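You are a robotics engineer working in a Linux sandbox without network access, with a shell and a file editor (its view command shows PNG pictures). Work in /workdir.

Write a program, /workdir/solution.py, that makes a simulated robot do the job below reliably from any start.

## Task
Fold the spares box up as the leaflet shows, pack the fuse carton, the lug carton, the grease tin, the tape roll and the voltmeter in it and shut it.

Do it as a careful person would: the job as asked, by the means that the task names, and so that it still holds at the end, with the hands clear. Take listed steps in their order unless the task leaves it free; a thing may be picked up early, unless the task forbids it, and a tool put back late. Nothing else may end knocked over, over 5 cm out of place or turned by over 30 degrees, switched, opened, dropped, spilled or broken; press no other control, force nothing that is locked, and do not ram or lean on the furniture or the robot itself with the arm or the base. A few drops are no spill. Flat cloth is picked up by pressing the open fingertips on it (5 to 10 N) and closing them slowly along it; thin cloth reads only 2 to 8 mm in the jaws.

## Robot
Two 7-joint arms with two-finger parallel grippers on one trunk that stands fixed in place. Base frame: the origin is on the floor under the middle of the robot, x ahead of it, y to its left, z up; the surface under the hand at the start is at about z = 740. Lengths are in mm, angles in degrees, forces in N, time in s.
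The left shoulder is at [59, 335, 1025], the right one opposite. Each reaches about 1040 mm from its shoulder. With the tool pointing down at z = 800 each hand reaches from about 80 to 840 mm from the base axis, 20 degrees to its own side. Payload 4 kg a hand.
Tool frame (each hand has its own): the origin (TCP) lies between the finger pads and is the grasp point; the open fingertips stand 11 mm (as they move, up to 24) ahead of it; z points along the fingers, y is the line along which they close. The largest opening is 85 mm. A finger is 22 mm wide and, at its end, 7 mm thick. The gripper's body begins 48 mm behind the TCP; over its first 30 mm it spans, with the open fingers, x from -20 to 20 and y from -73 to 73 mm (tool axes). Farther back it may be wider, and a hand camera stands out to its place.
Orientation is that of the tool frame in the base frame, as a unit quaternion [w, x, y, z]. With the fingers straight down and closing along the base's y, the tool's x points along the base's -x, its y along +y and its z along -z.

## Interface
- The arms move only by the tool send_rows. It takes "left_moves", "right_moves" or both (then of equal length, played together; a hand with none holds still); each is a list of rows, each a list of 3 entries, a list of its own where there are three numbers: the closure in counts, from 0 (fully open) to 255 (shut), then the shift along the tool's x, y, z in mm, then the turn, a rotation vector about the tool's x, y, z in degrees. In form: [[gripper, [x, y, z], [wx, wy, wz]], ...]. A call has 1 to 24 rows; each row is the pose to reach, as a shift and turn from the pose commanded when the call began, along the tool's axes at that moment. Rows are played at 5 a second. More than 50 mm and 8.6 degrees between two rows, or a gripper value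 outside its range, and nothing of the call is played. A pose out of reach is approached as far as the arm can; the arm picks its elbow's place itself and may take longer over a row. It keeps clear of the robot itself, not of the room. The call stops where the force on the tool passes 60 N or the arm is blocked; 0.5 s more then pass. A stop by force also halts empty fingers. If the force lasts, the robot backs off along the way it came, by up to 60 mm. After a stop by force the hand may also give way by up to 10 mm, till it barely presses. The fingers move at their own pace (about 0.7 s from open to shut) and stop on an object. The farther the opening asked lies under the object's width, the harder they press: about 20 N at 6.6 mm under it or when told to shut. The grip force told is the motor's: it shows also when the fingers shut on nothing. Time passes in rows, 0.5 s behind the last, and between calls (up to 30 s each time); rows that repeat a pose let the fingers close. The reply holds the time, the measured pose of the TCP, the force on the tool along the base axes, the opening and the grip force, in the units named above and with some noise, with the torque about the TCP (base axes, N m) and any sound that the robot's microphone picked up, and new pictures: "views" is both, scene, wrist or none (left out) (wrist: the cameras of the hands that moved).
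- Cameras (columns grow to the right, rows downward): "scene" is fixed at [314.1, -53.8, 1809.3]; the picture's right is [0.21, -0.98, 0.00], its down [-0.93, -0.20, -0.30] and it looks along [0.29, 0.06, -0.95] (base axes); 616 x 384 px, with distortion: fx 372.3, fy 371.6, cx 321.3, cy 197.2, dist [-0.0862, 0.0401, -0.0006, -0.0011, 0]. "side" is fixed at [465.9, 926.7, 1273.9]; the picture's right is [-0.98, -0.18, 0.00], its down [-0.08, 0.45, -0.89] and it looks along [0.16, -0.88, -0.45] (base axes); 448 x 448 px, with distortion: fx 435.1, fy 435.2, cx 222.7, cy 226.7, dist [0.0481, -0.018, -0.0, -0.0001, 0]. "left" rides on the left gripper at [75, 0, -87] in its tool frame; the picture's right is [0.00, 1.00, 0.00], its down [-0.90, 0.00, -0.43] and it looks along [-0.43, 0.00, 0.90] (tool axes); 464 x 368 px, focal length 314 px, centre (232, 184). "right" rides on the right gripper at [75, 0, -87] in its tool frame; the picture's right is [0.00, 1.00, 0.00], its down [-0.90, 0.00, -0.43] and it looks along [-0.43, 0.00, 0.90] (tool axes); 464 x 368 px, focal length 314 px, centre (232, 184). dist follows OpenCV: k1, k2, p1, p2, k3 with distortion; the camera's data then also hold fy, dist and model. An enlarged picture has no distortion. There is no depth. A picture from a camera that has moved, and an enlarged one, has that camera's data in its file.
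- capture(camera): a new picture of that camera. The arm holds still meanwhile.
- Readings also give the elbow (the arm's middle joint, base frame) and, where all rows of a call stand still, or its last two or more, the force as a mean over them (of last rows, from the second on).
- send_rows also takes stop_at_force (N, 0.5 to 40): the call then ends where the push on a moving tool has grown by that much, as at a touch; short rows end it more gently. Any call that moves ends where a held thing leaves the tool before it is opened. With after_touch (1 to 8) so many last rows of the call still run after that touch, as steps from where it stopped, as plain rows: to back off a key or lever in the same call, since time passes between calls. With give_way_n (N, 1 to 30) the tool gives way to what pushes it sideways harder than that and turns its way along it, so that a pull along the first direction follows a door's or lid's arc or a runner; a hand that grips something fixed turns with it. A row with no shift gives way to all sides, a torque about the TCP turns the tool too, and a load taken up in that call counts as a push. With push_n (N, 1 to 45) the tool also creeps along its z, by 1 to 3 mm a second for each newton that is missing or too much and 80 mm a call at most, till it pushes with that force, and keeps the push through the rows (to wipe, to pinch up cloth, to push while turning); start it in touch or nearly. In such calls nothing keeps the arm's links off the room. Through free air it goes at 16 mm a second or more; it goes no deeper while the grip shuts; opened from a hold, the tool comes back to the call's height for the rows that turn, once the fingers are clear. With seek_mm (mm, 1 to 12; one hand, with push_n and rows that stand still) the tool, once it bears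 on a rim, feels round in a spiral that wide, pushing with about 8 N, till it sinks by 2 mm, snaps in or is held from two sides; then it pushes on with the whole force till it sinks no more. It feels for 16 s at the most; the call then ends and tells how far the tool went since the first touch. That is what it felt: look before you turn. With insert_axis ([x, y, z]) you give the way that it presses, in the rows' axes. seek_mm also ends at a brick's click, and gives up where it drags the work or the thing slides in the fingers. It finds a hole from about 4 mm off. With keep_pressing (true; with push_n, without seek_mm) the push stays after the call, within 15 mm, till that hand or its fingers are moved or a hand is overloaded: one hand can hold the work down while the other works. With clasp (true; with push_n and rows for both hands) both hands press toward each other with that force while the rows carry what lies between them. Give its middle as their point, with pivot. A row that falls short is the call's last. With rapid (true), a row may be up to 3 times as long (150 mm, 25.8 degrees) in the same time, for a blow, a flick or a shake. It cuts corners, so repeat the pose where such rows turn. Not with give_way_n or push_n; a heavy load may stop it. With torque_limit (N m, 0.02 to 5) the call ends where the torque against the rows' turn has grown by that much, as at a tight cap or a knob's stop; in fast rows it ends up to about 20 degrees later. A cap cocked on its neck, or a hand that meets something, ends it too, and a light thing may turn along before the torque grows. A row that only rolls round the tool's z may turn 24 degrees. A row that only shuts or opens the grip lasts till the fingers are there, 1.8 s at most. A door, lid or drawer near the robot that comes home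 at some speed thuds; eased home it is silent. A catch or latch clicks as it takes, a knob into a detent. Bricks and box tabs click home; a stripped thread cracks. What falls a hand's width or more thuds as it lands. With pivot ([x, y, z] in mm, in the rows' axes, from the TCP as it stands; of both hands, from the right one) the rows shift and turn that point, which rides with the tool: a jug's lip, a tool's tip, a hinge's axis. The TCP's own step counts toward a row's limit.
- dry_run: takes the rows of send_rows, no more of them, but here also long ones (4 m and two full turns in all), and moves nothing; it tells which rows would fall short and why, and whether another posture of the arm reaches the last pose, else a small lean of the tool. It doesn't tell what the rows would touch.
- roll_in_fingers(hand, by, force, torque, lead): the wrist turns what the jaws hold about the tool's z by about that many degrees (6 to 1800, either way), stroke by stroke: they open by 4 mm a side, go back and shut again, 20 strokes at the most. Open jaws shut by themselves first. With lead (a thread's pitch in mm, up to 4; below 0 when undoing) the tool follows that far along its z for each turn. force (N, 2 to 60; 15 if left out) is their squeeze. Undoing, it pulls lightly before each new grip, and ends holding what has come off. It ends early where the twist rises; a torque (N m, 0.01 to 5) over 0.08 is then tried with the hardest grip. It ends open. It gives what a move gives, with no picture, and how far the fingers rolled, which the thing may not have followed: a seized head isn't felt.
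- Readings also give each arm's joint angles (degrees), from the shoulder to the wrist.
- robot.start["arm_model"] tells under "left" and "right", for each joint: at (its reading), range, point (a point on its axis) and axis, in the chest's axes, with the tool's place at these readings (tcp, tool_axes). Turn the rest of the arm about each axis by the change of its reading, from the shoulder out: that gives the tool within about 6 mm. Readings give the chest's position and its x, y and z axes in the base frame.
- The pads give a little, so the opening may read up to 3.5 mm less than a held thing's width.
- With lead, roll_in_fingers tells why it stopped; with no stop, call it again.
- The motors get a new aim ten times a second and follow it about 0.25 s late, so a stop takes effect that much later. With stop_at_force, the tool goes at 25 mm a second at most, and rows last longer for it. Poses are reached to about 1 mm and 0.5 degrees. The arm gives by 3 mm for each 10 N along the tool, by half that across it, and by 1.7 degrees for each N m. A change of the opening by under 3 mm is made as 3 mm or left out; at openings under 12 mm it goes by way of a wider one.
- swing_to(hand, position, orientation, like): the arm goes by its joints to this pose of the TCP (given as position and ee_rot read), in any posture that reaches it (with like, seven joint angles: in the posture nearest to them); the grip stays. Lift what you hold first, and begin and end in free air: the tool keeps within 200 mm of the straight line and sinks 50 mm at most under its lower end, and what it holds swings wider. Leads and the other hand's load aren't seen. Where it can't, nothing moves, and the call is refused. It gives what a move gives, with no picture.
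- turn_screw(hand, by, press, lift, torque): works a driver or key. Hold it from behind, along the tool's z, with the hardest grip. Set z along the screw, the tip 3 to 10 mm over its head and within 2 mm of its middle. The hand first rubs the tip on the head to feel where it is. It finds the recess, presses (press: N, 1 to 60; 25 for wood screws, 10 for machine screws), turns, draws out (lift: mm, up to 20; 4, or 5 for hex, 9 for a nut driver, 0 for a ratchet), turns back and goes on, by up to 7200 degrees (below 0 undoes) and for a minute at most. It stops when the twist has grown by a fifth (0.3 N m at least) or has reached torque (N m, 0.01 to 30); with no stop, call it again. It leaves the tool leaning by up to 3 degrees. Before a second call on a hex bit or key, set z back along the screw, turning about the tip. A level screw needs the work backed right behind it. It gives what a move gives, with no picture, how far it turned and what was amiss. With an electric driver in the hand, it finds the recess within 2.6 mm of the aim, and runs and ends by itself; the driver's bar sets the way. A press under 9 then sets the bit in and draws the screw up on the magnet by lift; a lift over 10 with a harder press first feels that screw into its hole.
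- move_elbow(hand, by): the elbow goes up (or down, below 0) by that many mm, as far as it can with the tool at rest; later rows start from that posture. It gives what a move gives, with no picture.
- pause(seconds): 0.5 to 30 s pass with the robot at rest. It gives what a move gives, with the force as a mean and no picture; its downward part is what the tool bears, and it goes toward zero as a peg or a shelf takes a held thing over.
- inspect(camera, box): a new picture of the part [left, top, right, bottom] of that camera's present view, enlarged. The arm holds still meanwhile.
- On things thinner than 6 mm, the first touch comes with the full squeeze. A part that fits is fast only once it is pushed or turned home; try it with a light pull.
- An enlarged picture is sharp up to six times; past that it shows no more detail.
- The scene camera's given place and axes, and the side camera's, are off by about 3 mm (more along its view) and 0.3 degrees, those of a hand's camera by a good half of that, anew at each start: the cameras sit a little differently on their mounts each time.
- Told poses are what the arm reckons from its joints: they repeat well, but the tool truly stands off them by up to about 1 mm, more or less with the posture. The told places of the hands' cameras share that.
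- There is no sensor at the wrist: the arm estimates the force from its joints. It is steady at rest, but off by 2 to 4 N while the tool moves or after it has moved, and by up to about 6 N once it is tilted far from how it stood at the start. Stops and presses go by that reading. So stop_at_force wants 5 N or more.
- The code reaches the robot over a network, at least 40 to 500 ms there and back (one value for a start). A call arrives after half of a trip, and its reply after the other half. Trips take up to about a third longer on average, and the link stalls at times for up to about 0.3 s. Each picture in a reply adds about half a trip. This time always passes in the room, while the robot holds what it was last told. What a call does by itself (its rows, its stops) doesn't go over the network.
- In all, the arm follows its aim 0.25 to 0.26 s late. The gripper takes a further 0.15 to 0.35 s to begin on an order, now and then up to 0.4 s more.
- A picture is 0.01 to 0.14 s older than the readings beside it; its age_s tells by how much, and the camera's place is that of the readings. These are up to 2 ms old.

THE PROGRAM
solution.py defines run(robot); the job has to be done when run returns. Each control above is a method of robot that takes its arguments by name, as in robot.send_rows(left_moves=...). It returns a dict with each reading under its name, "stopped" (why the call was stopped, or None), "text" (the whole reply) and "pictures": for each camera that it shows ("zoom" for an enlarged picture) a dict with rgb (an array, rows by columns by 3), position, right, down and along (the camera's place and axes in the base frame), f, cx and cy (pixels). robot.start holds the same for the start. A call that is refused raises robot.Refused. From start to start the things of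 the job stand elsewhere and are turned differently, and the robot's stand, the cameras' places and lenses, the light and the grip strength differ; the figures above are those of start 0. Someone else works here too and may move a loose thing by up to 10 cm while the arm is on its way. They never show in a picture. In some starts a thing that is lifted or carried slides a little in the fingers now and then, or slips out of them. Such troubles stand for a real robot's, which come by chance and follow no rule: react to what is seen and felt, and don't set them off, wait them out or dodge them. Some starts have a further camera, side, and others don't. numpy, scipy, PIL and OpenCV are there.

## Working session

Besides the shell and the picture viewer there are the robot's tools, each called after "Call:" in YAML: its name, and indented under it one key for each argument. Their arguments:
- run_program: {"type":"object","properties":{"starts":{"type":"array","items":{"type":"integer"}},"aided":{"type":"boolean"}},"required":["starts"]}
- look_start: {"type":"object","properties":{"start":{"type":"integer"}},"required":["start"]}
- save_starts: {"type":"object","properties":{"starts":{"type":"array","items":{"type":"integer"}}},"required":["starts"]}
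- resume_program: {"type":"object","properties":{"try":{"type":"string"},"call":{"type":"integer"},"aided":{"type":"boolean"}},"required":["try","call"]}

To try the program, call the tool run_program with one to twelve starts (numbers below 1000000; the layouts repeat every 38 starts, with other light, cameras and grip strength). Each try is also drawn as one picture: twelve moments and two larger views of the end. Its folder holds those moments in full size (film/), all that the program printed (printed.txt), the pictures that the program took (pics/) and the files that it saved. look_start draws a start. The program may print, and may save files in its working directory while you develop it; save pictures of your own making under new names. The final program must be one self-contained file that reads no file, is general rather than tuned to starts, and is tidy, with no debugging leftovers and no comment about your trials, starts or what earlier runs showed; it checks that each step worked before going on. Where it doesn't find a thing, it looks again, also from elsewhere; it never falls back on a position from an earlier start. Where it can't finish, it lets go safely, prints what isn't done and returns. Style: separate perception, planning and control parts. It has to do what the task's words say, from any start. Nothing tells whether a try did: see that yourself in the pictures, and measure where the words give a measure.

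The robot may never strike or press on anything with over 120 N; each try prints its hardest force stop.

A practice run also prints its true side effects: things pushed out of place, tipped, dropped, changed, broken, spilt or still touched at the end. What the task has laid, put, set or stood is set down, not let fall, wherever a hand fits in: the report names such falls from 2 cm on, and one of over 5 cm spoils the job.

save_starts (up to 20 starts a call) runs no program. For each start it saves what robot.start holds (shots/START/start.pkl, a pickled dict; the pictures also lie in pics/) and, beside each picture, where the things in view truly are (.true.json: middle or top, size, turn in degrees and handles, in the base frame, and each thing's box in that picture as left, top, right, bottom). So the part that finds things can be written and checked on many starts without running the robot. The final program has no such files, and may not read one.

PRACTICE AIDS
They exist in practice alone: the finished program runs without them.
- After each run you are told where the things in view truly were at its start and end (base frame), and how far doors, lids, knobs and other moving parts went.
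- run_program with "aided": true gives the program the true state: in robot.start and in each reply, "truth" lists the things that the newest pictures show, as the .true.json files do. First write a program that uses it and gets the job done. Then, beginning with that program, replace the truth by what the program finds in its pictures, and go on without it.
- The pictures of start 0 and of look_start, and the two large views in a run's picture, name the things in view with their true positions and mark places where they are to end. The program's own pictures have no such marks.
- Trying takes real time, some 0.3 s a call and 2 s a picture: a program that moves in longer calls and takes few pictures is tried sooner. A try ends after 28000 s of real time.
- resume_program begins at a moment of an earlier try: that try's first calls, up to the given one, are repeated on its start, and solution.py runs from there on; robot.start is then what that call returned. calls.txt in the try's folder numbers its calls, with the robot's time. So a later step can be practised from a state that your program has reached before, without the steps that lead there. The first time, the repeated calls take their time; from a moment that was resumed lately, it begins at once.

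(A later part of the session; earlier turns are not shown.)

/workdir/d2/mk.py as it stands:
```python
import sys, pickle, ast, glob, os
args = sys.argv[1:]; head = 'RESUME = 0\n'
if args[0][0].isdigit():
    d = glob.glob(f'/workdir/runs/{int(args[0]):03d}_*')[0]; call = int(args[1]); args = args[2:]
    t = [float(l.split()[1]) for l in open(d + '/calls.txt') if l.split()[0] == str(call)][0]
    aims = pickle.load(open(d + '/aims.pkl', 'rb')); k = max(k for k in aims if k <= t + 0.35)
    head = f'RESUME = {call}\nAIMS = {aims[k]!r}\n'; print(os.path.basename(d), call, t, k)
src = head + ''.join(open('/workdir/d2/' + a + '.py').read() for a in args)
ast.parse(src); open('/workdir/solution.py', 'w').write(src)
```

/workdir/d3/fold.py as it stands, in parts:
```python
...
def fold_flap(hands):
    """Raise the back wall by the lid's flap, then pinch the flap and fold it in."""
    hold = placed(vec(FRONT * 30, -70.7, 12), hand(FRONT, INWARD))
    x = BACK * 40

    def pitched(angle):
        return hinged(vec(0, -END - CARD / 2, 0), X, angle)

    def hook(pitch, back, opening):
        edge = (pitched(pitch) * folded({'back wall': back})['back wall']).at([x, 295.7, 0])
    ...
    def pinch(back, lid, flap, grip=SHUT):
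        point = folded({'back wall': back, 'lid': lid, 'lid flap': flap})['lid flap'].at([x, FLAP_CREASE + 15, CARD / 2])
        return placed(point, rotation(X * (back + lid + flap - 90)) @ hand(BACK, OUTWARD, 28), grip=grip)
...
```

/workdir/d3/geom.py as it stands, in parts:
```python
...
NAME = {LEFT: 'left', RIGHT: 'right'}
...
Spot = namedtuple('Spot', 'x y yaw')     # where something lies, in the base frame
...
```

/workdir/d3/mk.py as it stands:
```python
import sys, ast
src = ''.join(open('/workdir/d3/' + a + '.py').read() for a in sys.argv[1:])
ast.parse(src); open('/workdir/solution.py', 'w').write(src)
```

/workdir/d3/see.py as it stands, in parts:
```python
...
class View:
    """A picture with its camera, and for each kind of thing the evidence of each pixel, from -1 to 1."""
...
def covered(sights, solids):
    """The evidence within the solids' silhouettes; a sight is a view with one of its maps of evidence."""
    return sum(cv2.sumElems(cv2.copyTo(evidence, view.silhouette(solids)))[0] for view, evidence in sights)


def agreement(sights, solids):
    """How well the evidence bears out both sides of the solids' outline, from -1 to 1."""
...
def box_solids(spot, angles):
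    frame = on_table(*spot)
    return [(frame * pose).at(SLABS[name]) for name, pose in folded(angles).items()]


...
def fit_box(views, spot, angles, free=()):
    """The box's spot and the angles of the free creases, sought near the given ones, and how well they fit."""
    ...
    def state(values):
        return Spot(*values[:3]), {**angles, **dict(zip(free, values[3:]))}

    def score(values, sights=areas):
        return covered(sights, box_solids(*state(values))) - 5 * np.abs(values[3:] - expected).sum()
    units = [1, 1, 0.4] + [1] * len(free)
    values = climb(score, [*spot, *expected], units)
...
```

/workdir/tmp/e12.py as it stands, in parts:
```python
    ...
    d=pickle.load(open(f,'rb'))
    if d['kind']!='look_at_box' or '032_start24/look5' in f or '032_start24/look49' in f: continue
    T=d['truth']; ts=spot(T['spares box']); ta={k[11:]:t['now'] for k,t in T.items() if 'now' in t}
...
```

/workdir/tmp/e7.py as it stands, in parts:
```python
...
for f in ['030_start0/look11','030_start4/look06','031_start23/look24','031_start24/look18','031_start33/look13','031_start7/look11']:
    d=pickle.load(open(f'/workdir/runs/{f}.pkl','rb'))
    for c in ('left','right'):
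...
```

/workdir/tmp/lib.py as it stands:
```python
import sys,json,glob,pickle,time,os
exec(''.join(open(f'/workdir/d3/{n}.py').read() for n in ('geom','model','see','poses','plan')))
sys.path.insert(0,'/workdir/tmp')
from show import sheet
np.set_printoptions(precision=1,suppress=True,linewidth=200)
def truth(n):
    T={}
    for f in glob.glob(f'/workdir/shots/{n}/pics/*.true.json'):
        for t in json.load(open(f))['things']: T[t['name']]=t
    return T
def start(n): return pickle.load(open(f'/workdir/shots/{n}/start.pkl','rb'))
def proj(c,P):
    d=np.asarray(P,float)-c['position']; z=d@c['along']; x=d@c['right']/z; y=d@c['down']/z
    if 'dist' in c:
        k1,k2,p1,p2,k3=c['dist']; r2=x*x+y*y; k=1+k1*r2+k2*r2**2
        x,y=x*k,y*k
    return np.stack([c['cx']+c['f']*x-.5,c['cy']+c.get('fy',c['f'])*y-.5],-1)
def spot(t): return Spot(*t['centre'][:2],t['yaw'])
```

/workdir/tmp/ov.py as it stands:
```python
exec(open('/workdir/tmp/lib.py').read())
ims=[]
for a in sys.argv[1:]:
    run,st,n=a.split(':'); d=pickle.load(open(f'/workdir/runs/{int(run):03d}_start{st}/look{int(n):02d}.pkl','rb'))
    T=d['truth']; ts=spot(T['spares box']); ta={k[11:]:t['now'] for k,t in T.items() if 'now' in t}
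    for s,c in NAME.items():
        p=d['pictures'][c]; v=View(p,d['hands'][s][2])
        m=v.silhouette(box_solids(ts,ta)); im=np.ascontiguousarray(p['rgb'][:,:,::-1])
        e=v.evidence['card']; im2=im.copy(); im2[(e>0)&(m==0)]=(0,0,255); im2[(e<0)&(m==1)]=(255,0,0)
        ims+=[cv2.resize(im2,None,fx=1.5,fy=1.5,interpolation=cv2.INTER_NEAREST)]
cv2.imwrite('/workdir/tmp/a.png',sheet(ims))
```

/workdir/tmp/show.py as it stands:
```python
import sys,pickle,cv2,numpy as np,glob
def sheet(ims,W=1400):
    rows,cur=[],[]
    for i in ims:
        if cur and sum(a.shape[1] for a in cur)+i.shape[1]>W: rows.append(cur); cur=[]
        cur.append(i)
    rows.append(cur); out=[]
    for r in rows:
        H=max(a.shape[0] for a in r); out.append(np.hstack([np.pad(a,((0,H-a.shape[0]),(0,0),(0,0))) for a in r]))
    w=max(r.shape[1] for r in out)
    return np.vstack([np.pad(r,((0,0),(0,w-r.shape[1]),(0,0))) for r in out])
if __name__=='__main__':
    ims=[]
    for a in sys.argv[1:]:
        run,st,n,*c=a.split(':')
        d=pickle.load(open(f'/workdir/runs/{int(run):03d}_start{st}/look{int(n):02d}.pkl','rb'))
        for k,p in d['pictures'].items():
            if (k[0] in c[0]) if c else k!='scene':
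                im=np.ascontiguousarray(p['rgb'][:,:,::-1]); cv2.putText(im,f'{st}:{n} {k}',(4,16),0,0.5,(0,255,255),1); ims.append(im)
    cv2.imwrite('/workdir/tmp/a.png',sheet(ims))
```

View /workdir/tmp/a.png

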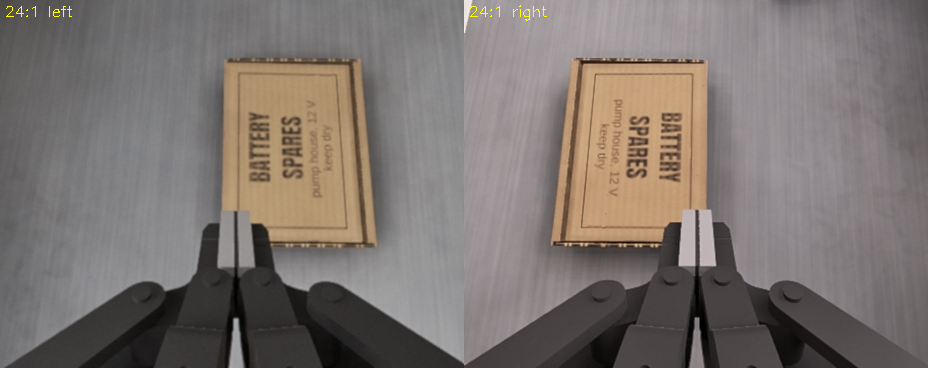

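```bash
cd /workdir; python tmp/ov.py 33:24:1; cat > tmp/e13.py <<'E'
exec(open('/workdir/tmp/lib.py').read())
for f in ['033_start24/look01','032_start2/look52','032_start24/look49','031_start24/look46']:
    d=pickle.load(open(f'/workdir/runs/{f}.pkl','rb'))
    T=d['truth']; ts=spot(T['spares box']); ta={k[11:]:t['now'] for k,t in T.items() if 'now' in t}
    V=[View(d['pictures'][c],d['hands'][s][2],d.get('mounts',{}).get(s,(0,0,0))) for s,c in NAME.items()]
    print(f,'truth',ta['back wall'],ta['lid'],agreement([(v,v.evidence['card']) for v in V],box_solids(ts,ta)))
    for g in ((88, 93, 85), (82, 63, 65), (45, 30, 70), (10, 15, 70)):
        g=dict(zip(('back wall', 'lid', 'lid flap'),g)); p,a,q=fit_box(V,Spot(*d['prior']['box']),{**d['prior']['angles'],**g},list(g)); print('  ',np.subtract(p,ts),[round(a[k]) for k in g],round(q,2))
print(d['prior']['angles'])
E
python tmp/e13.py
```

```text
033_start24/look01 truth 89.0 92.8 0.6510903057702279
   [ 0.2  1.2 -0.3] [92, 112, 85] 0.47
   [ 0.5  1.5 -0.6] [110, 93, 65] 0.48
   [-2.   1.  -0.2] [53, 44, -2] 0.24
   [ 0.   1.5 -0.4] [-86, -40, 70] 0.48
032_start2/look52 truth 89.0 93.3 0.7185780779675602
   [  1.2  -0.2 359.8] [90, 93, 85] 0.72
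   [  4.   -0.2 359.8] [108, 70, 65] 0.71
   [ -0.2  -0.2 359.7] [88, 91, 70] 0.69
   [  1.2  -0.2 359.8] [-83, -47, 70] 0.71
032_start24/look49 truth 46.7 32.0 0.055335252947087965
   [ 39.5  -5.5 360.5] [75, 28, 36] 0.24
   [ -9.5  -5.2 357.4] [60, 22, 68] 0.43
   [-10.   -5.2 357.6] [43, 42, 71] 0.39
   [-10.2   5.2 360.4] [-28, -56, 70] 0.33
031_start24/look46 truth 15.9 55.9 0.1767467599824381
   [-8.  -1.2  0. ] [78, 69, 59] 0.47
   [-3.  -0.8 -0.1] [85, 62, 60] 0.46
   [0.  8.8 0. ] [-49, -62, 70] 0.28
   [0.  8.8 0. ] [-49, -62, 70] 0.28
{'right back ear': 85.7, 'back wall': 15.9, 'right side': 88.8, 'right lid wing': 86.0, 'lid': 0.0, 'right front ear': 89.6, 'front wall': 89.4, 'left back ear': 87.0, 'inner wall': 98.2, 'left front ear': 89.6, 'wall top': 80.8, 'lid flap': 59.0, 'left lid wing': 86.8, 'left side': 88.8}
```

View /workdir/tmp/a.png

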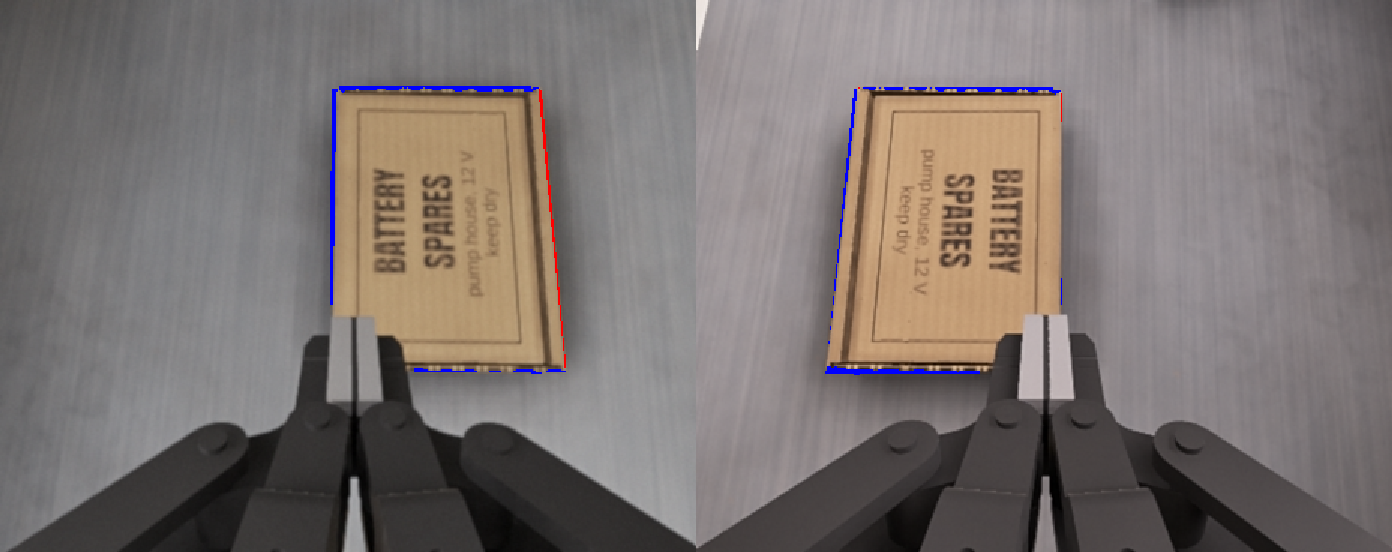

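```bash
cd /workdir; python - <<'E'
s=open('d3/see.py').read()
s=s.replace('''        return covered(sights, box_solids(*state(values))) - 5 * np.abs(values[3:] - expected).sum()
''','''        if np.any(np.abs(values[3:] - 40) > 65):
            return -np.inf
        return covered(sights, box_solids(*state(values))) - 5 * np.abs(values[3:] - expected).sum()
''')
open('d3/see.py','w').write(s)
E
python tmp/e12.py 032 | tail -3 | head -1; python d3/mk.py geom model see poses plan ctrl fold job dbg dbg2
```

```text
69 rms [0.9 0.7 0.3] mean [-0.2 -0.1  0.1] q [53.  59.6 66. ]
```

Call:
run_program:
  starts: [38,39,43,44,46,47,48,49,50,51,57,61]
  aided: true

```text
start 38: the program ran to its end; ended at 463 s after 235 calls; force stops 0; side effects: spares on the floor; sp grease on the floor; picture: runs/034_start38/film.png
truly, at the start (base frame, mm): spares box middle [515.0, -73.0, 741.0], turned -80.0 degrees; fuse carton middle [511.0, 184.0, 749.0], turned 29.0 degrees; spares box inside top [517.0, -72.0, 743.0], turned -80.0 degrees; lug carton middle [663.0, 295.0, 750.0], turned 3.0 degrees; grease tin middle [597.0, 187.0, 749.0], turned 16.0 degrees; tape roll middle [417.0, -280.0, 749.0], turned 30.0 degrees; voltmeter middle [690.0, -243.0, 750.0], turned 143.0 degrees; spares box right front ear middle [438.0, -212.0, 741.0], turned to -0.0 degrees (shut 90.0, open 0.0); spares box front wall middle [420.0, -89.0, 741.0], turned to -0.0 degrees (shut 90.0, open 0.0); spares box wall top middle [394.0, -93.0, 741.0], turned to -0.0 degrees (shut 90.0, open 0.0); spares box inner wall middle [369.0, -98.0, 741.0], turned to -0.0 degrees (shut 90.0, open 0.0); spares box right side middle [536.0, -195.0, 741.0], turned to 0.0 degrees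 (shut 90.0, open 0.0); spares box left side middle [494.0, 50.0, 741.0], turned to 0.0 degrees (shut 90.0, open 0.0); spares box left back ear middle [589.0, 66.0, 741.0], turned to 0.0 degrees (shut 90.0, open 0.0); spares box left front ear middle [396.0, 33.0, 741.0], turned to -0.0 degrees (shut 90.0, open 0.0); spares box right back ear middle [631.0, -178.0, 741.0], turned to 0.0 degrees (shut 90.0, open 0.0)
truly, at the end (base frame, mm): spares box middle [392.0, -143.0, 1.0], turned -121.0 degrees; fuse carton middle [369.0, -174.0, 12.0], turned 56.0 degrees; lug carton middle [448.0, -155.0, 14.0], turned 41.0 degrees; grease tin middle [262.0, -226.0, 9.0], turned -100.0 degrees; tape roll middle [136.0, -99.0, 71.0], turned -130.0 degrees; voltmeter middle [115.0, -180.0, 56.0], turned 36.0 degrees; leaflet middle [890.0, 310.0, 873.0], turned -91.0 degrees
truly, parts that move: spares box right front ear turns from 90 (shut) to 0 (open) degrees: -0 at the start, -33.4 to 150.8 on the way, 89.6 at the end; spares box front wall turns from 90 (shut) to 0 (open) degrees: -0 at the start, -0 to 90.8 on the way, 89.4 at the end; spares box wall top turns from 90 (shut) to 0 (open) degrees: -0 at the start, -0 to 87.8 on the way, 83.6 at the end; spares box inner wall turns from 90 (shut) to 0 (open) degrees: -0 at the start, -0 to 110.2 on the way, 95.4 at the end; spares box right side turns from 90 (shut) to 0 (open) degrees: 0 at the start, -0.1 to 148 on the way, 88.8 at the end; spares box left side turns from 90 (shut) to 0 (open) degrees: 0 at the start, -0.1 to 146.7 on the way, 88.9 at the end; spares box left back ear turns from 90 (shut) to 0 (open) degrees: 0 at the start, -27.9 to 152.9 on the way, 88.1 at the end; spares box left front ear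 turns from 90 (shut) to 0 (open) degrees: -0 at the start, -27.9 to 154 on the way, 89.6 at the end
#93 209s send_ L(-101,33,10) F(1,-0,-0) op3 j-10,-0,78,-30 R(-64,-61,8) F(-0,2,-2) op30 j-35,27,22,36 lfe=90 ls=90 lbe=89 iw=77 fw=88 wt=77 rfe=89 B498,-81,743/-90/1 stopped in row 7 (right hand): the held thing left the tool; the commanded pose is now the measured one
#94 212s send_ L(-101,33,10) F(0,-3,1) op3 j-10,-0,77,-30 R(-64,-67,11) F(2,2,-2) op19 j-35,27,22,36 lfe=90 ls=90 lbe=89 iw=90 fw=89 wt=77 rfe=90 B498,-81,742/-90/0 stopped in row 10 (right hand): the held thing left the tool; the commanded pose is now the measured one
Stopped: the box is not seen well enough. Not done: shut the lid

start 39: the program ran to its end; ended at 417 s after 205 calls; force stops 0; side effects: none; picture: runs/034_start39/film.png
truly, at the start (base frame, mm): spares box middle [597.0, -42.0, 741.0], turned -76.0 degrees; fuse carton middle [528.0, 201.0, 749.0], turned -132.0 degrees; spares box inside top [598.0, -41.0, 743.0], turned -76.0 degrees; lug carton middle [637.0, 292.0, 750.0], turned 78.0 degrees; grease tin middle [713.0, 220.0, 749.0], turned 22.0 degrees; tape roll middle [481.0, -308.0, 749.0], turned -82.0 degrees; voltmeter middle [756.0, -270.0, 750.0], turned -36.0 degrees; spares box right front ear middle [531.0, -186.0, 741.0], turned to -0.0 degrees (shut 90.0, open 0.0); spares box right side middle [627.0, -162.0, 741.0], turned to 0.0 degrees (shut 90.0, open 0.0); spares box wall top middle [478.0, -72.0, 741.0], turned to -0.0 degrees (shut 90.0, open 0.0); spares box inner wall middle [453.0, -78.0, 741.0], turned to 0.0 degrees (shut 90.0, open 0.0); spares box front wall middle [503.0, -66.0, 741.0], turned to -0.0 degrees (shut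 90.0, open 0.0); spares box left side middle [566.0, 78.0, 741.0], turned to 0.0 degrees (shut 90.0, open 0.0); spares box left front ear middle [470.0, 54.0, 741.0], turned to -0.0 degrees (shut 90.0, open 0.0); spares box left back ear middle [659.0, 102.0, 741.0], turned to 0.0 degrees (shut 90.0, open 0.0); spares box right back ear middle [720.0, -138.0, 741.0], turned to 0.0 degrees (shut 90.0, open 0.0)
truly, at the end (base frame, mm): spares box middle [483.0, -50.0, 741.0], turned -89.0 degrees; fuse carton middle [452.0, -95.0, 752.0], turned -89.0 degrees; spares box inside top [485.0, -50.0, 743.0], turned -89.0 degrees; lug carton middle [454.0, -10.0, 753.0], turned 91.0 degrees; grease tin middle [504.0, 11.0, 752.0], turned 18.0 degrees; tape roll middle [508.0, -46.0, 752.0], turned -81.0 degrees; voltmeter middle [509.0, -109.0, 753.0], turned 1.0 degrees; spares box right back ear middle [555.0, -125.0, 764.0], turned to 89.4 degrees (shut 90.0, open 0.0); spares box left back ear middle [553.0, 27.0, 764.0], turned to 89.4 degrees (shut 90.0, open 0.0); spares box left lid wing middle [487.0, 46.0, 766.0], turned to 93.9 degrees (shut 90.0, open 0.0); spares box right lid wing middle [489.0, -147.0, 766.0], turned to 90.2 degrees (shut 90.0, open 0.0); spares box left side middle [482.0, 52.0, 764.0], turned to 89.7 degrees (shut 90.0, open 0.0); spares box right side middle [485.0, -151.0, 764.0], turned to 89.7 degrees (shut 90.0, open 0.0); spares box lid middle [490.0, -50.0, 783.0], turned to 95.3 degrees (shut 90.0, open 0.0); spares box back wall middle [558.0, -49.0, 764.0], turned to 87.4 degrees (shut 90.0, open 0.0); spares box left front ear middle [411.0, 22.0, 764.0], turned to 89.6 degrees (shut 90.0, open 0.0)
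truly, parts that move: spares box right front ear turns from 90 (shut) to 0 (open) degrees: -0 at the start, -31.3 to 152 on the way, 89.6 at the end; spares box right side turns from 90 (shut) to 0 (open) degrees: 0 at the start, -0.1 to 147.6 on the way, 89.7 at the end; spares box wall top turns from 90 (shut) to 0 (open) degrees: -0 at the start, -0 to 94.1 on the way, 94 at the end; spares box inner wall turns from 90 (shut) to 0 (open) degrees: 0 at the start, 0 to 108.5 on the way, 85.1 at the end; spares box front wall turns from 90 (shut) to 0 (open) degrees: -0 at the start, -0 to 90.8 on the way, 89.4 at the end; spares box left side turns from 90 (shut) to 0 (open) degrees: 0 at the start, -0.1 to 147.3 on the way, 89.7 at the end; spares box left front ear turns from 90 (shut) to 0 (open) degrees: -0 at the start, -30.1 to 154.2 on the way, 89.6 at the end; spares box left back ear turns from 90 (shut) to 0 (open) degrees: 0 at the start, -30 to 152.1 on the way, 89.4 at the end
#72 181s send_ L(-103,33,10) F(0,-1,0) op3 j-16,5,73,-31 R(-64,-63,10) F(-1,1,-0) op24 j-37,34,23,26 lfe=90 ls=90 lbe=87 iw=65 fw=89 wt=94 rfe=90 B486,-51,742/-90/0 stopped in row 12 (right hand): the held thing left the tool; the commanded pose is now the measured one
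The box is folded, packed and shut.

start 43: the program ran to its end; ended at 435 s after 246 calls; force stops 0; side effects: none; picture: runs/034_start43/film.png
truly, at the start (base frame, mm): spares box middle [586.0, -1.0, 741.0], turned -116.0 degrees; fuse carton middle [407.0, 137.0, 749.0], turned -114.0 degrees; spares box inside top [587.0, -2.0, 743.0], turned -116.0 degrees; lug carton middle [476.0, 348.0, 750.0], turned 48.0 degrees; grease tin middle [608.0, 231.0, 749.0], turned 19.0 degrees; tape roll middle [422.0, -166.0, 749.0], turned 12.0 degrees; voltmeter middle [717.0, -307.0, 750.0], turned 142.0 degrees; spares box right side middle [532.0, -113.0, 741.0], turned to 0.0 degrees (shut 90.0, open 0.0); spares box right back ear middle [619.0, -154.0, 741.0], turned to 0.0 degrees (shut 90.0, open 0.0); spares box right front ear middle [442.0, -70.0, 741.0], turned to -0.0 degrees (shut 90.0, open 0.0); spares box right lid wing middle [709.0, -187.0, 741.0], turned to 0.0 degrees (shut 90.0, open 0.0); spares box inner wall middle [452.0, 63.0, 741.0], turned to 0.0 degrees (shut 90.0, open 0.0); spares box left front ear middle [550.0, 154.0, 741.0], turned to -0.0 degrees (shut 90.0, open 0.0); spares box wall top middle [475.0, 52.0, 741.0], turned to -0.0 degrees (shut 90.0, open 0.0); spares box back wall middle [673.0, -43.0, 741.0], turned to -0.0 degrees (shut 90.0, open 0.0); spares box front wall middle [498.0, 41.0, 741.0], turned to -0.0 degrees (shut 90.0, open 0.0)
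truly, at the end (base frame, mm): spares box middle [493.0, -55.0, 741.0], turned -89.0 degrees; fuse carton middle [463.0, -101.0, 752.0], turned -89.0 degrees; spares box inside top [494.0, -54.0, 743.0], turned -89.0 degrees; lug carton middle [463.0, -14.0, 753.0], turned 92.0 degrees; grease tin middle [516.0, 5.0, 752.0], turned 14.0 degrees; tape roll middle [516.0, -52.0, 752.0], turned 16.0 degrees; voltmeter middle [518.0, -115.0, 753.0], turned -179.0 degrees; spares box left back ear middle [562.0, 23.0, 764.0], turned to 89.4 degrees (shut 90.0, open 0.0); spares box right back ear middle [565.0, -129.0, 764.0], turned to 89.4 degrees (shut 90.0, open 0.0); spares box left lid wing middle [496.0, 42.0, 766.0], turned to 92.0 degrees (shut 90.0, open 0.0); spares box right lid wing middle [499.0, -152.0, 766.0], turned to 87.6 degrees (shut 90.0, open 0.0); spares box left side middle [491.0, 47.0, 764.0], turned to 89.7 degrees (shut 90.0, open 0.0); spares box right side middle [494.0, -156.0, 764.0], turned to 89.7 degrees (shut 90.0, open 0.0); spares box lid middle [500.0, -54.0, 783.0], turned to 95.3 degrees (shut 90.0, open 0.0); spares box back wall middle [568.0, -53.0, 764.0], turned to 87.4 degrees (shut 90.0, open 0.0); spares box left front ear middle [420.0, 17.0, 764.0], turned to 89.6 degrees (shut 90.0, open 0.0)
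truly, parts that move: spares box right side turns from 90 (shut) to 0 (open) degrees: 0 at the start, -0.1 to 147.4 on the way, 89.7 at the end; spares box right back ear turns from 90 (shut) to 0 (open) degrees: 0 at the start, -30.6 to 152 on the way, 89.4 at the end; spares box right front ear turns from 90 (shut) to 0 (open) degrees: -0 at the start, -30.6 to 151.9 on the way, 89.6 at the end; spares box right lid wing turns from 90 (shut) to 0 (open) degrees: 0 at the start, 0 to 151.9 on the way, 87.6 at the end; spares box inner wall turns from 90 (shut) to 0 (open) degrees: 0 at the start, 0 to 109.3 on the way, 85.2 at the end; spares box left front ear turns from 90 (shut) to 0 (open) degrees: -0 at the start, -29.8 to 153 on the way, 89.6 at the end; spares box wall top turns from 90 (shut) to 0 (open) degrees: -0 at the start, -0 to 93.9 on the way, 93.9 at the end; spares box back wall turns from 90 (shut) to 0 (open) degrees: -0 at the start, -0.2 to 90.5 on the way, 87.4 at the end
#113 215s send_ L(-101,35,10) F(0,1,-1) op3 j-10,1,74,-28 R(-63,-63,10) F(-0,3,-0) op25 j-34,27,24,33 lfe=90 lbe=86 ls=90 iw=79 fw=88 wt=81 rfe=89 B495,-50,742/-90/0 stopped in row 11 (right hand): the held thing left the tool; the commanded pose is now the measured one
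The box is folded, packed and shut.

start 44: the program ran to its end; ended at 455 s after 210 calls; force stops 0; side effects: none; picture: runs/034_start44/film.png
truly, at the start (base frame, mm): spares box middle [479.0, -5.0, 741.0], turned -95.0 degrees; fuse carton middle [412.0, 253.0, 749.0], turned 34.0 degrees; spares box inside top [480.0, -6.0, 743.0], turned -95.0 degrees; lug carton middle [503.0, 276.0, 750.0], turned -92.0 degrees; grease tin middle [609.0, 202.0, 749.0], turned 84.0 degrees; tape roll middle [550.0, -287.0, 749.0], turned -179.0 degrees; voltmeter middle [350.0, -251.0, 750.0], turned -38.0 degrees; spares box right side middle [468.0, -129.0, 741.0], turned to 0.0 degrees (shut 90.0, open 0.0); spares box right back ear middle [563.0, -137.0, 741.0], turned to 0.0 degrees (shut 90.0, open 0.0); spares box right front ear middle [369.0, -120.0, 741.0], turned to -0.0 degrees (shut 90.0, open 0.0); spares box right lid wing middle [659.0, -136.0, 741.0], turned to 0.0 degrees (shut 90.0, open 0.0); spares box back wall middle [575.0, -14.0, 741.0], turned to -0.0 degrees (shut 90.0, open 0.0); spares box left side middle [489.0, 118.0, 741.0], turned to 0.0 degrees (shut 90.0, open 0.0); spares box front wall middle [382.0, 3.0, 741.0], turned to -0.0 degrees (shut 90.0, open 0.0); spares box lid middle [666.0, -22.0, 741.0], turned to 0.0 degrees (shut 90.0, open 0.0); spares box left front ear middle [390.0, 127.0, 741.0], turned to -0.0 degrees (shut 90.0, open 0.0)
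truly, at the end (base frame, mm): spares box middle [492.0, -53.0, 741.0], turned -90.0 degrees; fuse carton middle [464.0, -97.0, 752.0], turned 90.0 degrees; spares box inside top [494.0, -53.0, 743.0], turned -90.0 degrees; lug carton middle [464.0, -11.0, 753.0], turned -90.0 degrees; grease tin middle [514.0, 5.0, 752.0], turned 5.0 degrees; tape roll middle [518.0, -49.0, 752.0], turned -179.0 degrees; voltmeter middle [518.0, -112.0, 753.0], turned 0.0 degrees; spares box right back ear middle [564.0, -129.0, 764.0], turned to 89.4 degrees (shut 90.0, open 0.0); spares box left back ear middle [563.0, 24.0, 764.0], turned to 89.4 degrees (shut 90.0, open 0.0); spares box right lid wing middle [498.0, -151.0, 766.0], turned to 87.6 degrees (shut 90.0, open 0.0); spares box left lid wing middle [497.0, 43.0, 766.0], turned to 91.8 degrees (shut 90.0, open 0.0); spares box right side middle [493.0, -155.0, 764.0], turned to 89.7 degrees (shut 90.0, open 0.0); spares box left side middle [492.0, 49.0, 764.0], turned to 89.7 degrees (shut 90.0, open 0.0); spares box lid middle [500.0, -53.0, 783.0], turned to 95.2 degrees (shut 90.0, open 0.0); spares box back wall middle [568.0, -53.0, 764.0], turned to 87.4 degrees (shut 90.0, open 0.0); spares box right front ear middle [422.0, -127.0, 764.0], turned to 89.6 degrees (shut 90.0, open 0.0)
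truly, parts that move: spares box right side turns from 90 (shut) to 0 (open) degrees: 0 at the start, -0.2 to 149.7 on the way, 89.7 at the end; spares box right back ear turns from 90 (shut) to 0 (open) degrees: 0 at the start, -40 to 151.2 on the way, 89.4 at the end; spares box right front ear turns from 90 (shut) to 0 (open) degrees: -0 at the start, -40 to 153.7 on the way, 89.6 at the end; spares box right lid wing turns from 90 (shut) to 0 (open) degrees: 0 at the start, 0 to 150 on the way, 87.6 at the end; spares box back wall turns from 90 (shut) to 0 (open) degrees: -0 at the start, -0.1 to 90.5 on the way, 87.4 at the end; spares box left side turns from 90 (shut) to 0 (open) degrees: 0 at the start, -0.1 to 146.9 on the way, 89.7 at the end; spares box front wall turns from 90 (shut) to 0 (open) degrees: -0 at the start, -0 to 90.8 on the way, 89.4 at the end; spares box lid turns from 90 (shut) to 0 (open) degrees: 0 at the start, -0.5 to 95.2 on the way, 95.2 at the end
The box is folded, packed and shut.

start 46: the program ran to its end; ended at 475 s after 223 calls; force stops 0; side effects: none; picture: runs/034_start46/film.png
truly, at the start (base frame, mm): spares box middle [485.0, -36.0, 741.0], turned -97.0 degrees; fuse carton middle [423.0, 181.0, 749.0], turned -36.0 degrees; spares box inside top [486.0, -36.0, 743.0], turned -97.0 degrees; lug carton middle [523.0, 302.0, 750.0], turned 167.0 degrees; grease tin middle [610.0, 181.0, 749.0], turned 155.0 degrees; tape roll middle [438.0, -242.0, 749.0], turned 56.0 degrees; voltmeter middle [539.0, -316.0, 750.0], turned -144.0 degrees; spares box right back ear middle [565.0, -171.0, 741.0], turned to 0.0 degrees (shut 90.0, open 0.0); spares box right side middle [469.0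, -159.0, 741.0], turned to 0.0 degrees (shut 90.0, open 0.0); spares box right lid wing middle [660.0, -173.0, 741.0], turned to 0.0 degrees (shut 90.0, open 0.0); spares box right front ear middle [371.0, -147.0, 741.0], turned to -0.0 degrees (shut 90.0, open 0.0); spares box back wall middle [581.0, -48.0, 741.0], turned to -0.0 degrees (shut 90.0, open 0.0); spares box lid middle [671.0, -59.0, 741.0], turned to -0.0 degrees (shut 90.0, open 0.0); spares box left side middle [500.0, 87.0, 741.0], turned to 0.0 degrees (shut 90.0, open 0.0); spares box left front ear middle [401.0, 99.0, 741.0], turned to -0.0 degrees (shut 90.0, open 0.0); spares box lid flap middle [758.0, -70.0, 741.0], turned to 0.0 degrees (shut 90.0, open 0.0)
truly, at the end (base frame, mm): spares box middle [493.0, -63.0, 741.0], turned -89.0 degrees; fuse carton middle [465.0, -108.0, 752.0], turned 91.0 degrees; spares box inside top [495.0, -63.0, 743.0], turned -89.0 degrees; lug carton middle [462.0, -22.0, 753.0], turned 91.0 degrees; grease tin middle [515.0, -3.0, 752.0], turned 153.0 degrees; tape roll middle [517.0, -59.0, 752.0], turned 59.0 degrees; voltmeter middle [518.0, -122.0, 753.0], turned -178.0 degrees; spares box left back ear middle [563.0, 14.0, 764.0], turned to 89.4 degrees (shut 90.0, open 0.0); spares box right back ear middle [566.0, -138.0, 764.0], turned to 89.4 degrees (shut 90.0, open 0.0); spares box left lid wing middle [496.0, 34.0, 767.0], turned to 88.1 degrees (shut 90.0, open 0.0); spares box right lid wing middle [500.0, -161.0, 767.0], turned to 87.6 degrees (shut 90.0, open 0.0); spares box left side middle [491.0, 38.0, 764.0], turned to 90.1 degrees (shut 90.0, open 0.0); spares box right side middle [495.0, -165.0, 764.0], turned to 89.6 degrees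 (shut 90.0, open 0.0); spares box lid middle [500.0, -63.0, 784.0], turned to 94.9 degrees (shut 90.0, open 0.0); spares box back wall middle [568.0, -62.0, 764.0], turned to 87.3 degrees (shut 90.0, open 0.0); spares box left front ear middle [421.0, 8.0, 764.0], turned to 89.6 degrees (shut 90.0, open 0.0)
truly, parts that move: spares box right back ear turns from 90 (shut) to 0 (open) degrees: 0 at the start, -27.9 to 150.7 on the way, 89.4 at the end; spares box right side turns from 90 (shut) to 0 (open) degrees: 0 at the start, -0.1 to 146.7 on the way, 89.6 at the end; spares box right lid wing turns from 90 (shut) to 0 (open) degrees: 0 at the start, 0 to 147.8 on the way, 87.6 at the end; spares box right front ear turns from 90 (shut) to 0 (open) degrees: -0 at the start, -27.9 to 152.5 on the way, 89.6 at the end; spares box back wall turns from 90 (shut) to 0 (open) degrees: -0 at the start, -0.1 to 90.5 on the way, 87.3 at the end; spares box lid turns from 90 (shut) to 0 (open) degrees: -0 at the start, -0.5 to 94.9 on the way, 94.9 at the end; spares box left side turns from 90 (shut) to 0 (open) degrees: 0 at the start, 0 to 147.1 on the way, 90.1 at the end; spares box left front ear turns from 90 (shut) to 0 (open) degrees: -0 at the start, -29.3 to 152.2 on the way, 89.6 at the end
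The box is folded, packed and shut.

start 47: the program ran to its end; ended at 439 s after 251 calls; force stops 0; side effects: none; picture: runs/034_start47/film.png
truly, at the start (base frame, mm): spares box middle [587.0, 19.0, 741.0], turned -140.0 degrees; fuse carton middle [644.0, 353.0, 749.0], turned 46.0 degrees; spares box inside top [588.0, 18.0, 743.0], turned -140.0 degrees; lug carton middle [360.0, 63.0, 750.0], turned -134.0 degrees; grease tin middle [431.0, 270.0, 749.0], turned -172.0 degrees; tape roll middle [395.0, -108.0, 749.0], turned 116.0 degrees; voltmeter middle [393.0, -248.0, 750.0], turned 91.0 degrees; spares box right side middle [492.0, -61.0, 741.0], turned to 0.0 degrees (shut 90.0, open 0.0); spares box right back ear middle [554.0, -135.0, 741.0], turned to 0.0 degrees (shut 90.0, open 0.0); spares box left front ear middle [618.0, 175.0, 741.0], turned to -0.0 degrees (shut 90.0, open 0.0); spares box inner wall middle [492.0, 132.0, 741.0], turned to 0.0 degrees (shut 90.0, open 0.0); spares box wall top middle [508.0, 113.0, 741.0], turned to -0.0 degrees (shut 90.0, open 0.0); spares box right front ear middle [428.0, 15.0, 741.0], turned to -0.0 degrees (shut 90.0, open 0.0); spares box front wall middle [525.0, 93.0, 741.0], turned to -0.0 degrees (shut 90.0, open 0.0); spares box right lid wing middle [623.0, -201.0, 741.0], turned to 0.0 degrees (shut 90.0, open 0.0); leaflet middle [825.0, 406.0, 873.0], turned -91.0 degrees
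truly, at the end (base frame, mm): spares box middle [492.0, -58.0, 741.0], turned -89.0 degrees; fuse carton middle [463.0, -102.0, 752.0], turned 91.0 degrees; spares box inside top [494.0, -58.0, 743.0], turned -89.0 degrees; lug carton middle [462.0, -16.0, 753.0], turned -88.0 degrees; grease tin middle [514.0, 3.0, 752.0], turned -176.0 degrees; tape roll middle [519.0, -54.0, 752.0], turned 116.0 degrees; voltmeter middle [516.0, -118.0, 753.0], turned 1.0 degrees; spares box right back ear middle [565.0, -132.0, 764.0], turned to 89.4 degrees (shut 90.0, open 0.0); spares box left back ear middle [562.0, 20.0, 764.0], turned to 89.4 degrees (shut 90.0, open 0.0); spares box right lid wing middle [500.0, -155.0, 766.0], turned to 88.7 degrees (shut 90.0, open 0.0); spares box left lid wing middle [495.0, 39.0, 766.0], turned to 91.7 degrees (shut 90.0, open 0.0); spares box right side middle [495.0, -160.0, 764.0], turned to 89.7 degrees (shut 90.0, open 0.0); spares box left side middle [490.0, 44.0, 764.0], turned to 89.7 degrees (shut 90.0, open 0.0); spares box lid middle [499.0, -58.0, 783.0], turned to 95.2 degrees (shut 90.0, open 0.0); spares box back wall middle [568.0, -56.0, 764.0], turned to 87.5 degrees (shut 90.0, open 0.0); spares box right front ear middle [423.0, -133.0, 764.0], turned to 89.6 degrees (shut 90.0, open 0.0)
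truly, parts that move: spares box right side turns from 90 (shut) to 0 (open) degrees: 0 at the start, -0.2 to 147.1 on the way, 89.7 at the end; spares box right back ear turns from 90 (shut) to 0 (open) degrees: 0 at the start, -29.4 to 152.4 on the way, 89.4 at the end; spares box left front ear turns from 90 (shut) to 0 (open) degrees: -0 at the start, -31.5 to 152.6 on the way, 89.6 at the end; spares box inner wall turns from 90 (shut) to 0 (open) degrees: 0 at the start, 0 to 109.4 on the way, 85.3 at the end; spares box wall top turns from 90 (shut) to 0 (open) degrees: -0 at the start, -0 to 93.8 on the way, 93.8 at the end; spares box right front ear turns from 90 (shut) to 0 (open) degrees: -0 at the start, -29.5 to 151.8 on the way, 89.6 at the end; spares box front wall turns from 90 (shut) to 0 (open) degrees: -0 at the start, -0 to 90.8 on the way, 89.4 at the end; spares box right lid wing turns from 90 (shut) to 0 (open) degrees: 0 at the start, 0 to 155.7 on the way, 88.7 at the end
#118 227s send_ L(-102,33,10) F(-1,0,0) op3 j-12,2,75,-29 R(-64,-63,10) F(1,1,-1) op25 j-34,27,23,33 lfe=90 ls=90 lbe=87 iw=70 fw=88 wt=90 rfe=90 B496,-52,742/-90/0 stopped in row 12 (right hand): the held thing left the tool; the commanded pose is now the measured one
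The box is folded, packed and shut.

start 48: the program ran to its end; ended at 407 s after 222 calls; force stops 0; side effects: spares on the floor; picture: runs/034_start48/film.png
truly, at the start (base frame, mm): spares box middle [538.0, -73.0, 741.0], turned -66.0 degrees; fuse carton middle [509.0, 311.0, 749.0], turned 97.0 degrees; spares box inside top [540.0, -72.0, 743.0], turned -66.0 degrees; lug carton middle [628.0, 259.0, 750.0], turned 105.0 degrees; grease tin middle [714.0, 200.0, 749.0], turned 71.0 degrees; tape roll middle [672.0, -416.0, 749.0], turned -26.0 degrees; voltmeter middle [708.0, -296.0, 750.0], turned -156.0 degrees; spares box right front ear middle [499.0, -226.0, 741.0], turned to -0.0 degrees (shut 90.0, open 0.0); spares box right side middle [589.0, -186.0, 741.0], turned to 0.0 degrees (shut 90.0, open 0.0); spares box right back ear middle [677.0, -146.0, 741.0], turned to 0.0 degrees (shut 90.0, open 0.0); spares box front wall middle [450.0, -112.0, 741.0], turned to -0.0 degrees (shut 90.0, open 0.0); spares box wall top middle [426.0, -123.0, 741.0], turned to -0.0 degrees (shut 90.0, open 0.0); spares box inner wall middle [403.0, -133.0, 741.0], turned to -0.0 degrees (shut 90.0, open 0.0); spares box back wall middle [626.0, -33.0, 741.0], turned to -0.0 degrees (shut 90.0, open 0.0); spares box right lid wing middle [759.0, -98.0, 741.0], turned to 0.0 degrees (shut 90.0, open 0.0); spares box left side middle [487.0, 41.0, 741.0], turned to 0.0 degrees (shut 90.0, open 0.0)
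truly, at the end (base frame, mm): spares box middle [450.0, -87.0, 1.0], turned -86.0 degrees; fuse carton middle [415.0, -149.0, 31.0], turned 91.0 degrees; spares box inside top [451.0, -86.0, 3.0], turned -86.0 degrees; lug carton middle [424.0, -46.0, 26.0], turned 94.0 degrees; grease tin middle [410.0, -85.0, 12.0], turned 27.0 degrees; tape roll middle [414.0, -135.0, 12.0], turned 4.0 degrees; voltmeter middle [479.0, -165.0, 13.0], turned -176.0 degrees
truly, parts that move: spares box right front ear turns from 90 (shut) to 0 (open) degrees: -0 at the start, -30 to 152.9 on the way, 89.6 at the end; spares box right side turns from 90 (shut) to 0 (open) degrees: 0 at the start, -0.1 to 147.3 on the way, 89.7 at the end; spares box right back ear turns from 90 (shut) to 0 (open) degrees: 0 at the start, -29.9 to 152.1 on the way, 86.6 at the end; spares box front wall turns from 90 (shut) to 0 (open) degrees: -0 at the start, -0 to 90.8 on the way, 90.6 at the end; spares box wall top turns from 90 (shut) to 0 (open) degrees: -0 at the start, -0 to 93.7 on the way, 93.7 at the end; spares box inner wall turns from 90 (shut) to 0 (open) degrees: -0 at the start, -0 to 109.2 on the way, 85.4 at the end; spares box back wall turns from 90 (shut) to 0 (open) degrees: -0 at the start, -29.8 to 57.7 on the way, -29.8 at the end; spares box right lid wing turns from 90 (shut) to 0 (open) degrees: 0 at the start, 0 to 158.2 on the way, 90.1 at the end
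#72 168s send_ L(-101,33,7) F(-1,0,1) op3 j-6,-3,75,-26 R(-63,-66,11) F(-0,0,1) op21 j-34,26,22,34 lfe=90 ls=90 lbe=86 iw=81 fw=88 wt=84 rfe=90 B497,-60,742/-90/0 stopped in row 14 (right hand): the held thing left the tool; the commanded pose is now the measured one
Stopped: the box is not seen well enough. Not done: shut the lid

start 49: the program ran to its end; ended at 490 s after 247 calls; force stops 0; side effects: none; picture: runs/034_start49/film.png
truly, at the start (base frame, mm): spares box middle [575.0, -79.0, 741.0], turned -92.0 degrees; fuse carton middle [631.0, 125.0, 749.0], turned 71.0 degrees; spares box inside top [576.0, -79.0, 743.0], turned -92.0 degrees; lug carton middle [403.0, 113.0, 750.0], turned 70.0 degrees; grease tin middle [508.0, 175.0, 749.0], turned -127.0 degrees; tape roll middle [494.0, -295.0, 749.0], turned 74.0 degrees; voltmeter middle [587.0, -308.0, 750.0], turned -18.0 degrees; spares box right front ear middle [471.0, -200.0, 741.0], turned to -0.0 degrees (shut 90.0, open 0.0); spares box right side middle [571.0, -203.0, 741.0], turned to 0.0 degrees (shut 90.0, open 0.0); spares box left front ear middle [479.0, 48.0, 741.0], turned to -0.0 degrees (shut 90.0, open 0.0); spares box left side middle [579.0, 45.0, 741.0], turned to 0.0 degrees (shut 90.0, open 0.0); spares box front wall middle [478.0, -76.0, 741.0], turned to -0.0 degrees (shut 90.0, open 0.0); spares box wall top middle [452.0, -75.0, 741.0], turned to -0.0 degrees (shut 90.0, open 0.0); spares box inner wall middle [427.0, -74.0, 741.0], turned to 0.0 degrees (shut 90.0, open 0.0); spares box right back ear middle [667.0, -206.0, 741.0], turned to 0.0 degrees (shut 90.0, open 0.0); spares box left back ear middle [675.0, 42.0, 741.0],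 turned to 0.0 degrees (shut 90.0, open 0.0)
truly, at the end (base frame, mm): spares box middle [488.0, -96.0, 741.0], turned -89.0 degrees; fuse carton middle [456.0, -141.0, 752.0], turned 92.0 degrees; spares box inside top [489.0, -96.0, 743.0], turned -89.0 degrees; lug carton middle [454.0, -55.0, 753.0], turned 92.0 degrees; grease tin middle [508.0, -35.0, 752.0], turned -132.0 degrees; tape roll middle [511.0, -93.0, 752.0], turned 76.0 degrees; voltmeter middle [512.0, -156.0, 753.0], turned 1.0 degrees; spares box right back ear middle [560.0, -171.0, 764.0], turned to 89.5 degrees (shut 90.0, open 0.0); spares box left back ear middle [557.0, -18.0, 764.0], turned to 89.5 degrees (shut 90.0, open 0.0); spares box left lid wing middle [489.0, 1.0, 767.0], turned to 90.3 degrees (shut 90.0, open 0.0); spares box right lid wing middle [494.0, -194.0, 767.0], turned to 87.6 degrees (shut 90.0, open 0.0); spares box left side middle [485.0, 6.0, 764.0], turned to 89.4 degrees (shut 90.0, open 0.0); spares box right side middle [490.0, -198.0, 764.0], turned to 89.4 degrees (shut 90.0, open 0.0); spares box lid middle [493.0, -96.0, 784.0], turned to 93.2 degrees (shut 90.0, open 0.0); spares box back wall middle [562.0, -94.0, 764.0], turned to 89.0 degrees (shut 90.0, open 0.0); spares box left front ear middle [415.0, -25.0, 764.0], turned to 89.6 degrees (shut 90.0, open 0.0)
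truly, parts that move: spares box right front ear turns from 90 (shut) to 0 (open) degrees: -0 at the start, -31.3 to 151 on the way, 89.6 at the end; spares box right side turns from 90 (shut) to 0 (open) degrees: 0 at the start, -0.1 to 147.6 on the way, 89.4 at the end; spares box left front ear turns from 90 (shut) to 0 (open) degrees: -0 at the start, -27.9 to 151.4 on the way, 89.6 at the end; spares box left side turns from 90 (shut) to 0 (open) degrees: 0 at the start, -0.2 to 146.7 on the way, 89.4 at the end; spares box front wall turns from 90 (shut) to 0 (open) degrees: -0 at the start, -0 to 90.8 on the way, 89.4 at the end; spares box wall top turns from 90 (shut) to 0 (open) degrees: -0 at the start, -0 to 88.8 on the way, 82.4 at the end; spares box inner wall turns from 90 (shut) to 0 (open) degrees: 0 at the start, 0 to 109.1 on the way, 96.6 at the end; spares box right back ear turns from 90 (shut) to 0 (open) degrees: 0 at the start, -31.3 to 152.9 on the way, 89.5 at the end
#113 242s send_ L(-101,30,10) F(1,0,-0) op3 j-7,-3,78,-29 R(-63,-63,6) F(1,1,-1) op29 j-36,29,23,35 lfe=90 ls=90 lbe=89 iw=78 fw=88 wt=79 rfe=89 B500,-91,742/-90/0 stopped in row 7 (right hand): the held thing left the tool; the commanded pose is now the measured one
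#114 244s send_ L(-102,31,10) F(-1,1,-1) op3 j-6,-3,78,-29 R(-63,-64,10) F(-1,2,-2) op24 j-36,29,22,35 lfe=90 ls=90 lbe=89 iw=81 fw=88 wt=81 rfe=90 B499,-91,742/-90/0 stopped in row 6 (right hand): the held thing left the tool; the commanded pose is now the measured one
The box is folded, packed and shut.

start 50: the program ran to its end; ended at 546 s after 234 calls; force stops 0; side effects: none; picture: runs/034_start50/film.png
truly, at the start (base frame, mm): spares box middle [389.0, 22.0, 741.0], turned -103.0 degrees; fuse carton middle [408.0, 227.0, 749.0], turned 155.0 degrees; spares box inside top [391.0, 22.0, 743.0], turned -103.0 degrees; lug carton middle [427.0, 317.0, 750.0], turned -23.0 degrees; grease tin middle [570.0, 241.0, 749.0], turned -157.0 degrees; tape roll middle [369.0, -191.0, 749.0], turned 146.0 degrees; voltmeter middle [538.0, -278.0, 750.0], turned 12.0 degrees; spares box left back ear middle [511.0, 121.0, 741.0], turned to 0.0 degrees (shut 90.0, open 0.0); spares box left side middle [417.0, 143.0, 741.0], turned to 0.0 degrees (shut 90.0, open 0.0); spares box left lid wing middle [601.0, 91.0, 741.0], turned to 0.0 degrees (shut 90.0, open 0.0); spares box right lid wing middle [550.0, -132.0, 741.0], turned to 0.0 degrees (shut 90.0, open 0.0); spares box right back ear middle [455.0, -120.0, 741.0], turned to 0.0 degrees (shut 90.0, open 0.0); spares box left front ear middle [320.0, 165.0, 741.0], turned to -0.0 degrees (shut 90.0, open 0.0); spares box back wall middle [484.0, 1.0, 741.0], turned to -0.0 degrees (shut 90.0, open 0.0); spares box right side middle [361.0, -99.0, 741.0], turned to 0.0 degrees (shut 90.0, open 0.0); spares box lid middle [573.0, -20.0, 741.0], turned to -0.0 degrees (shut 90.0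, open 0.0)
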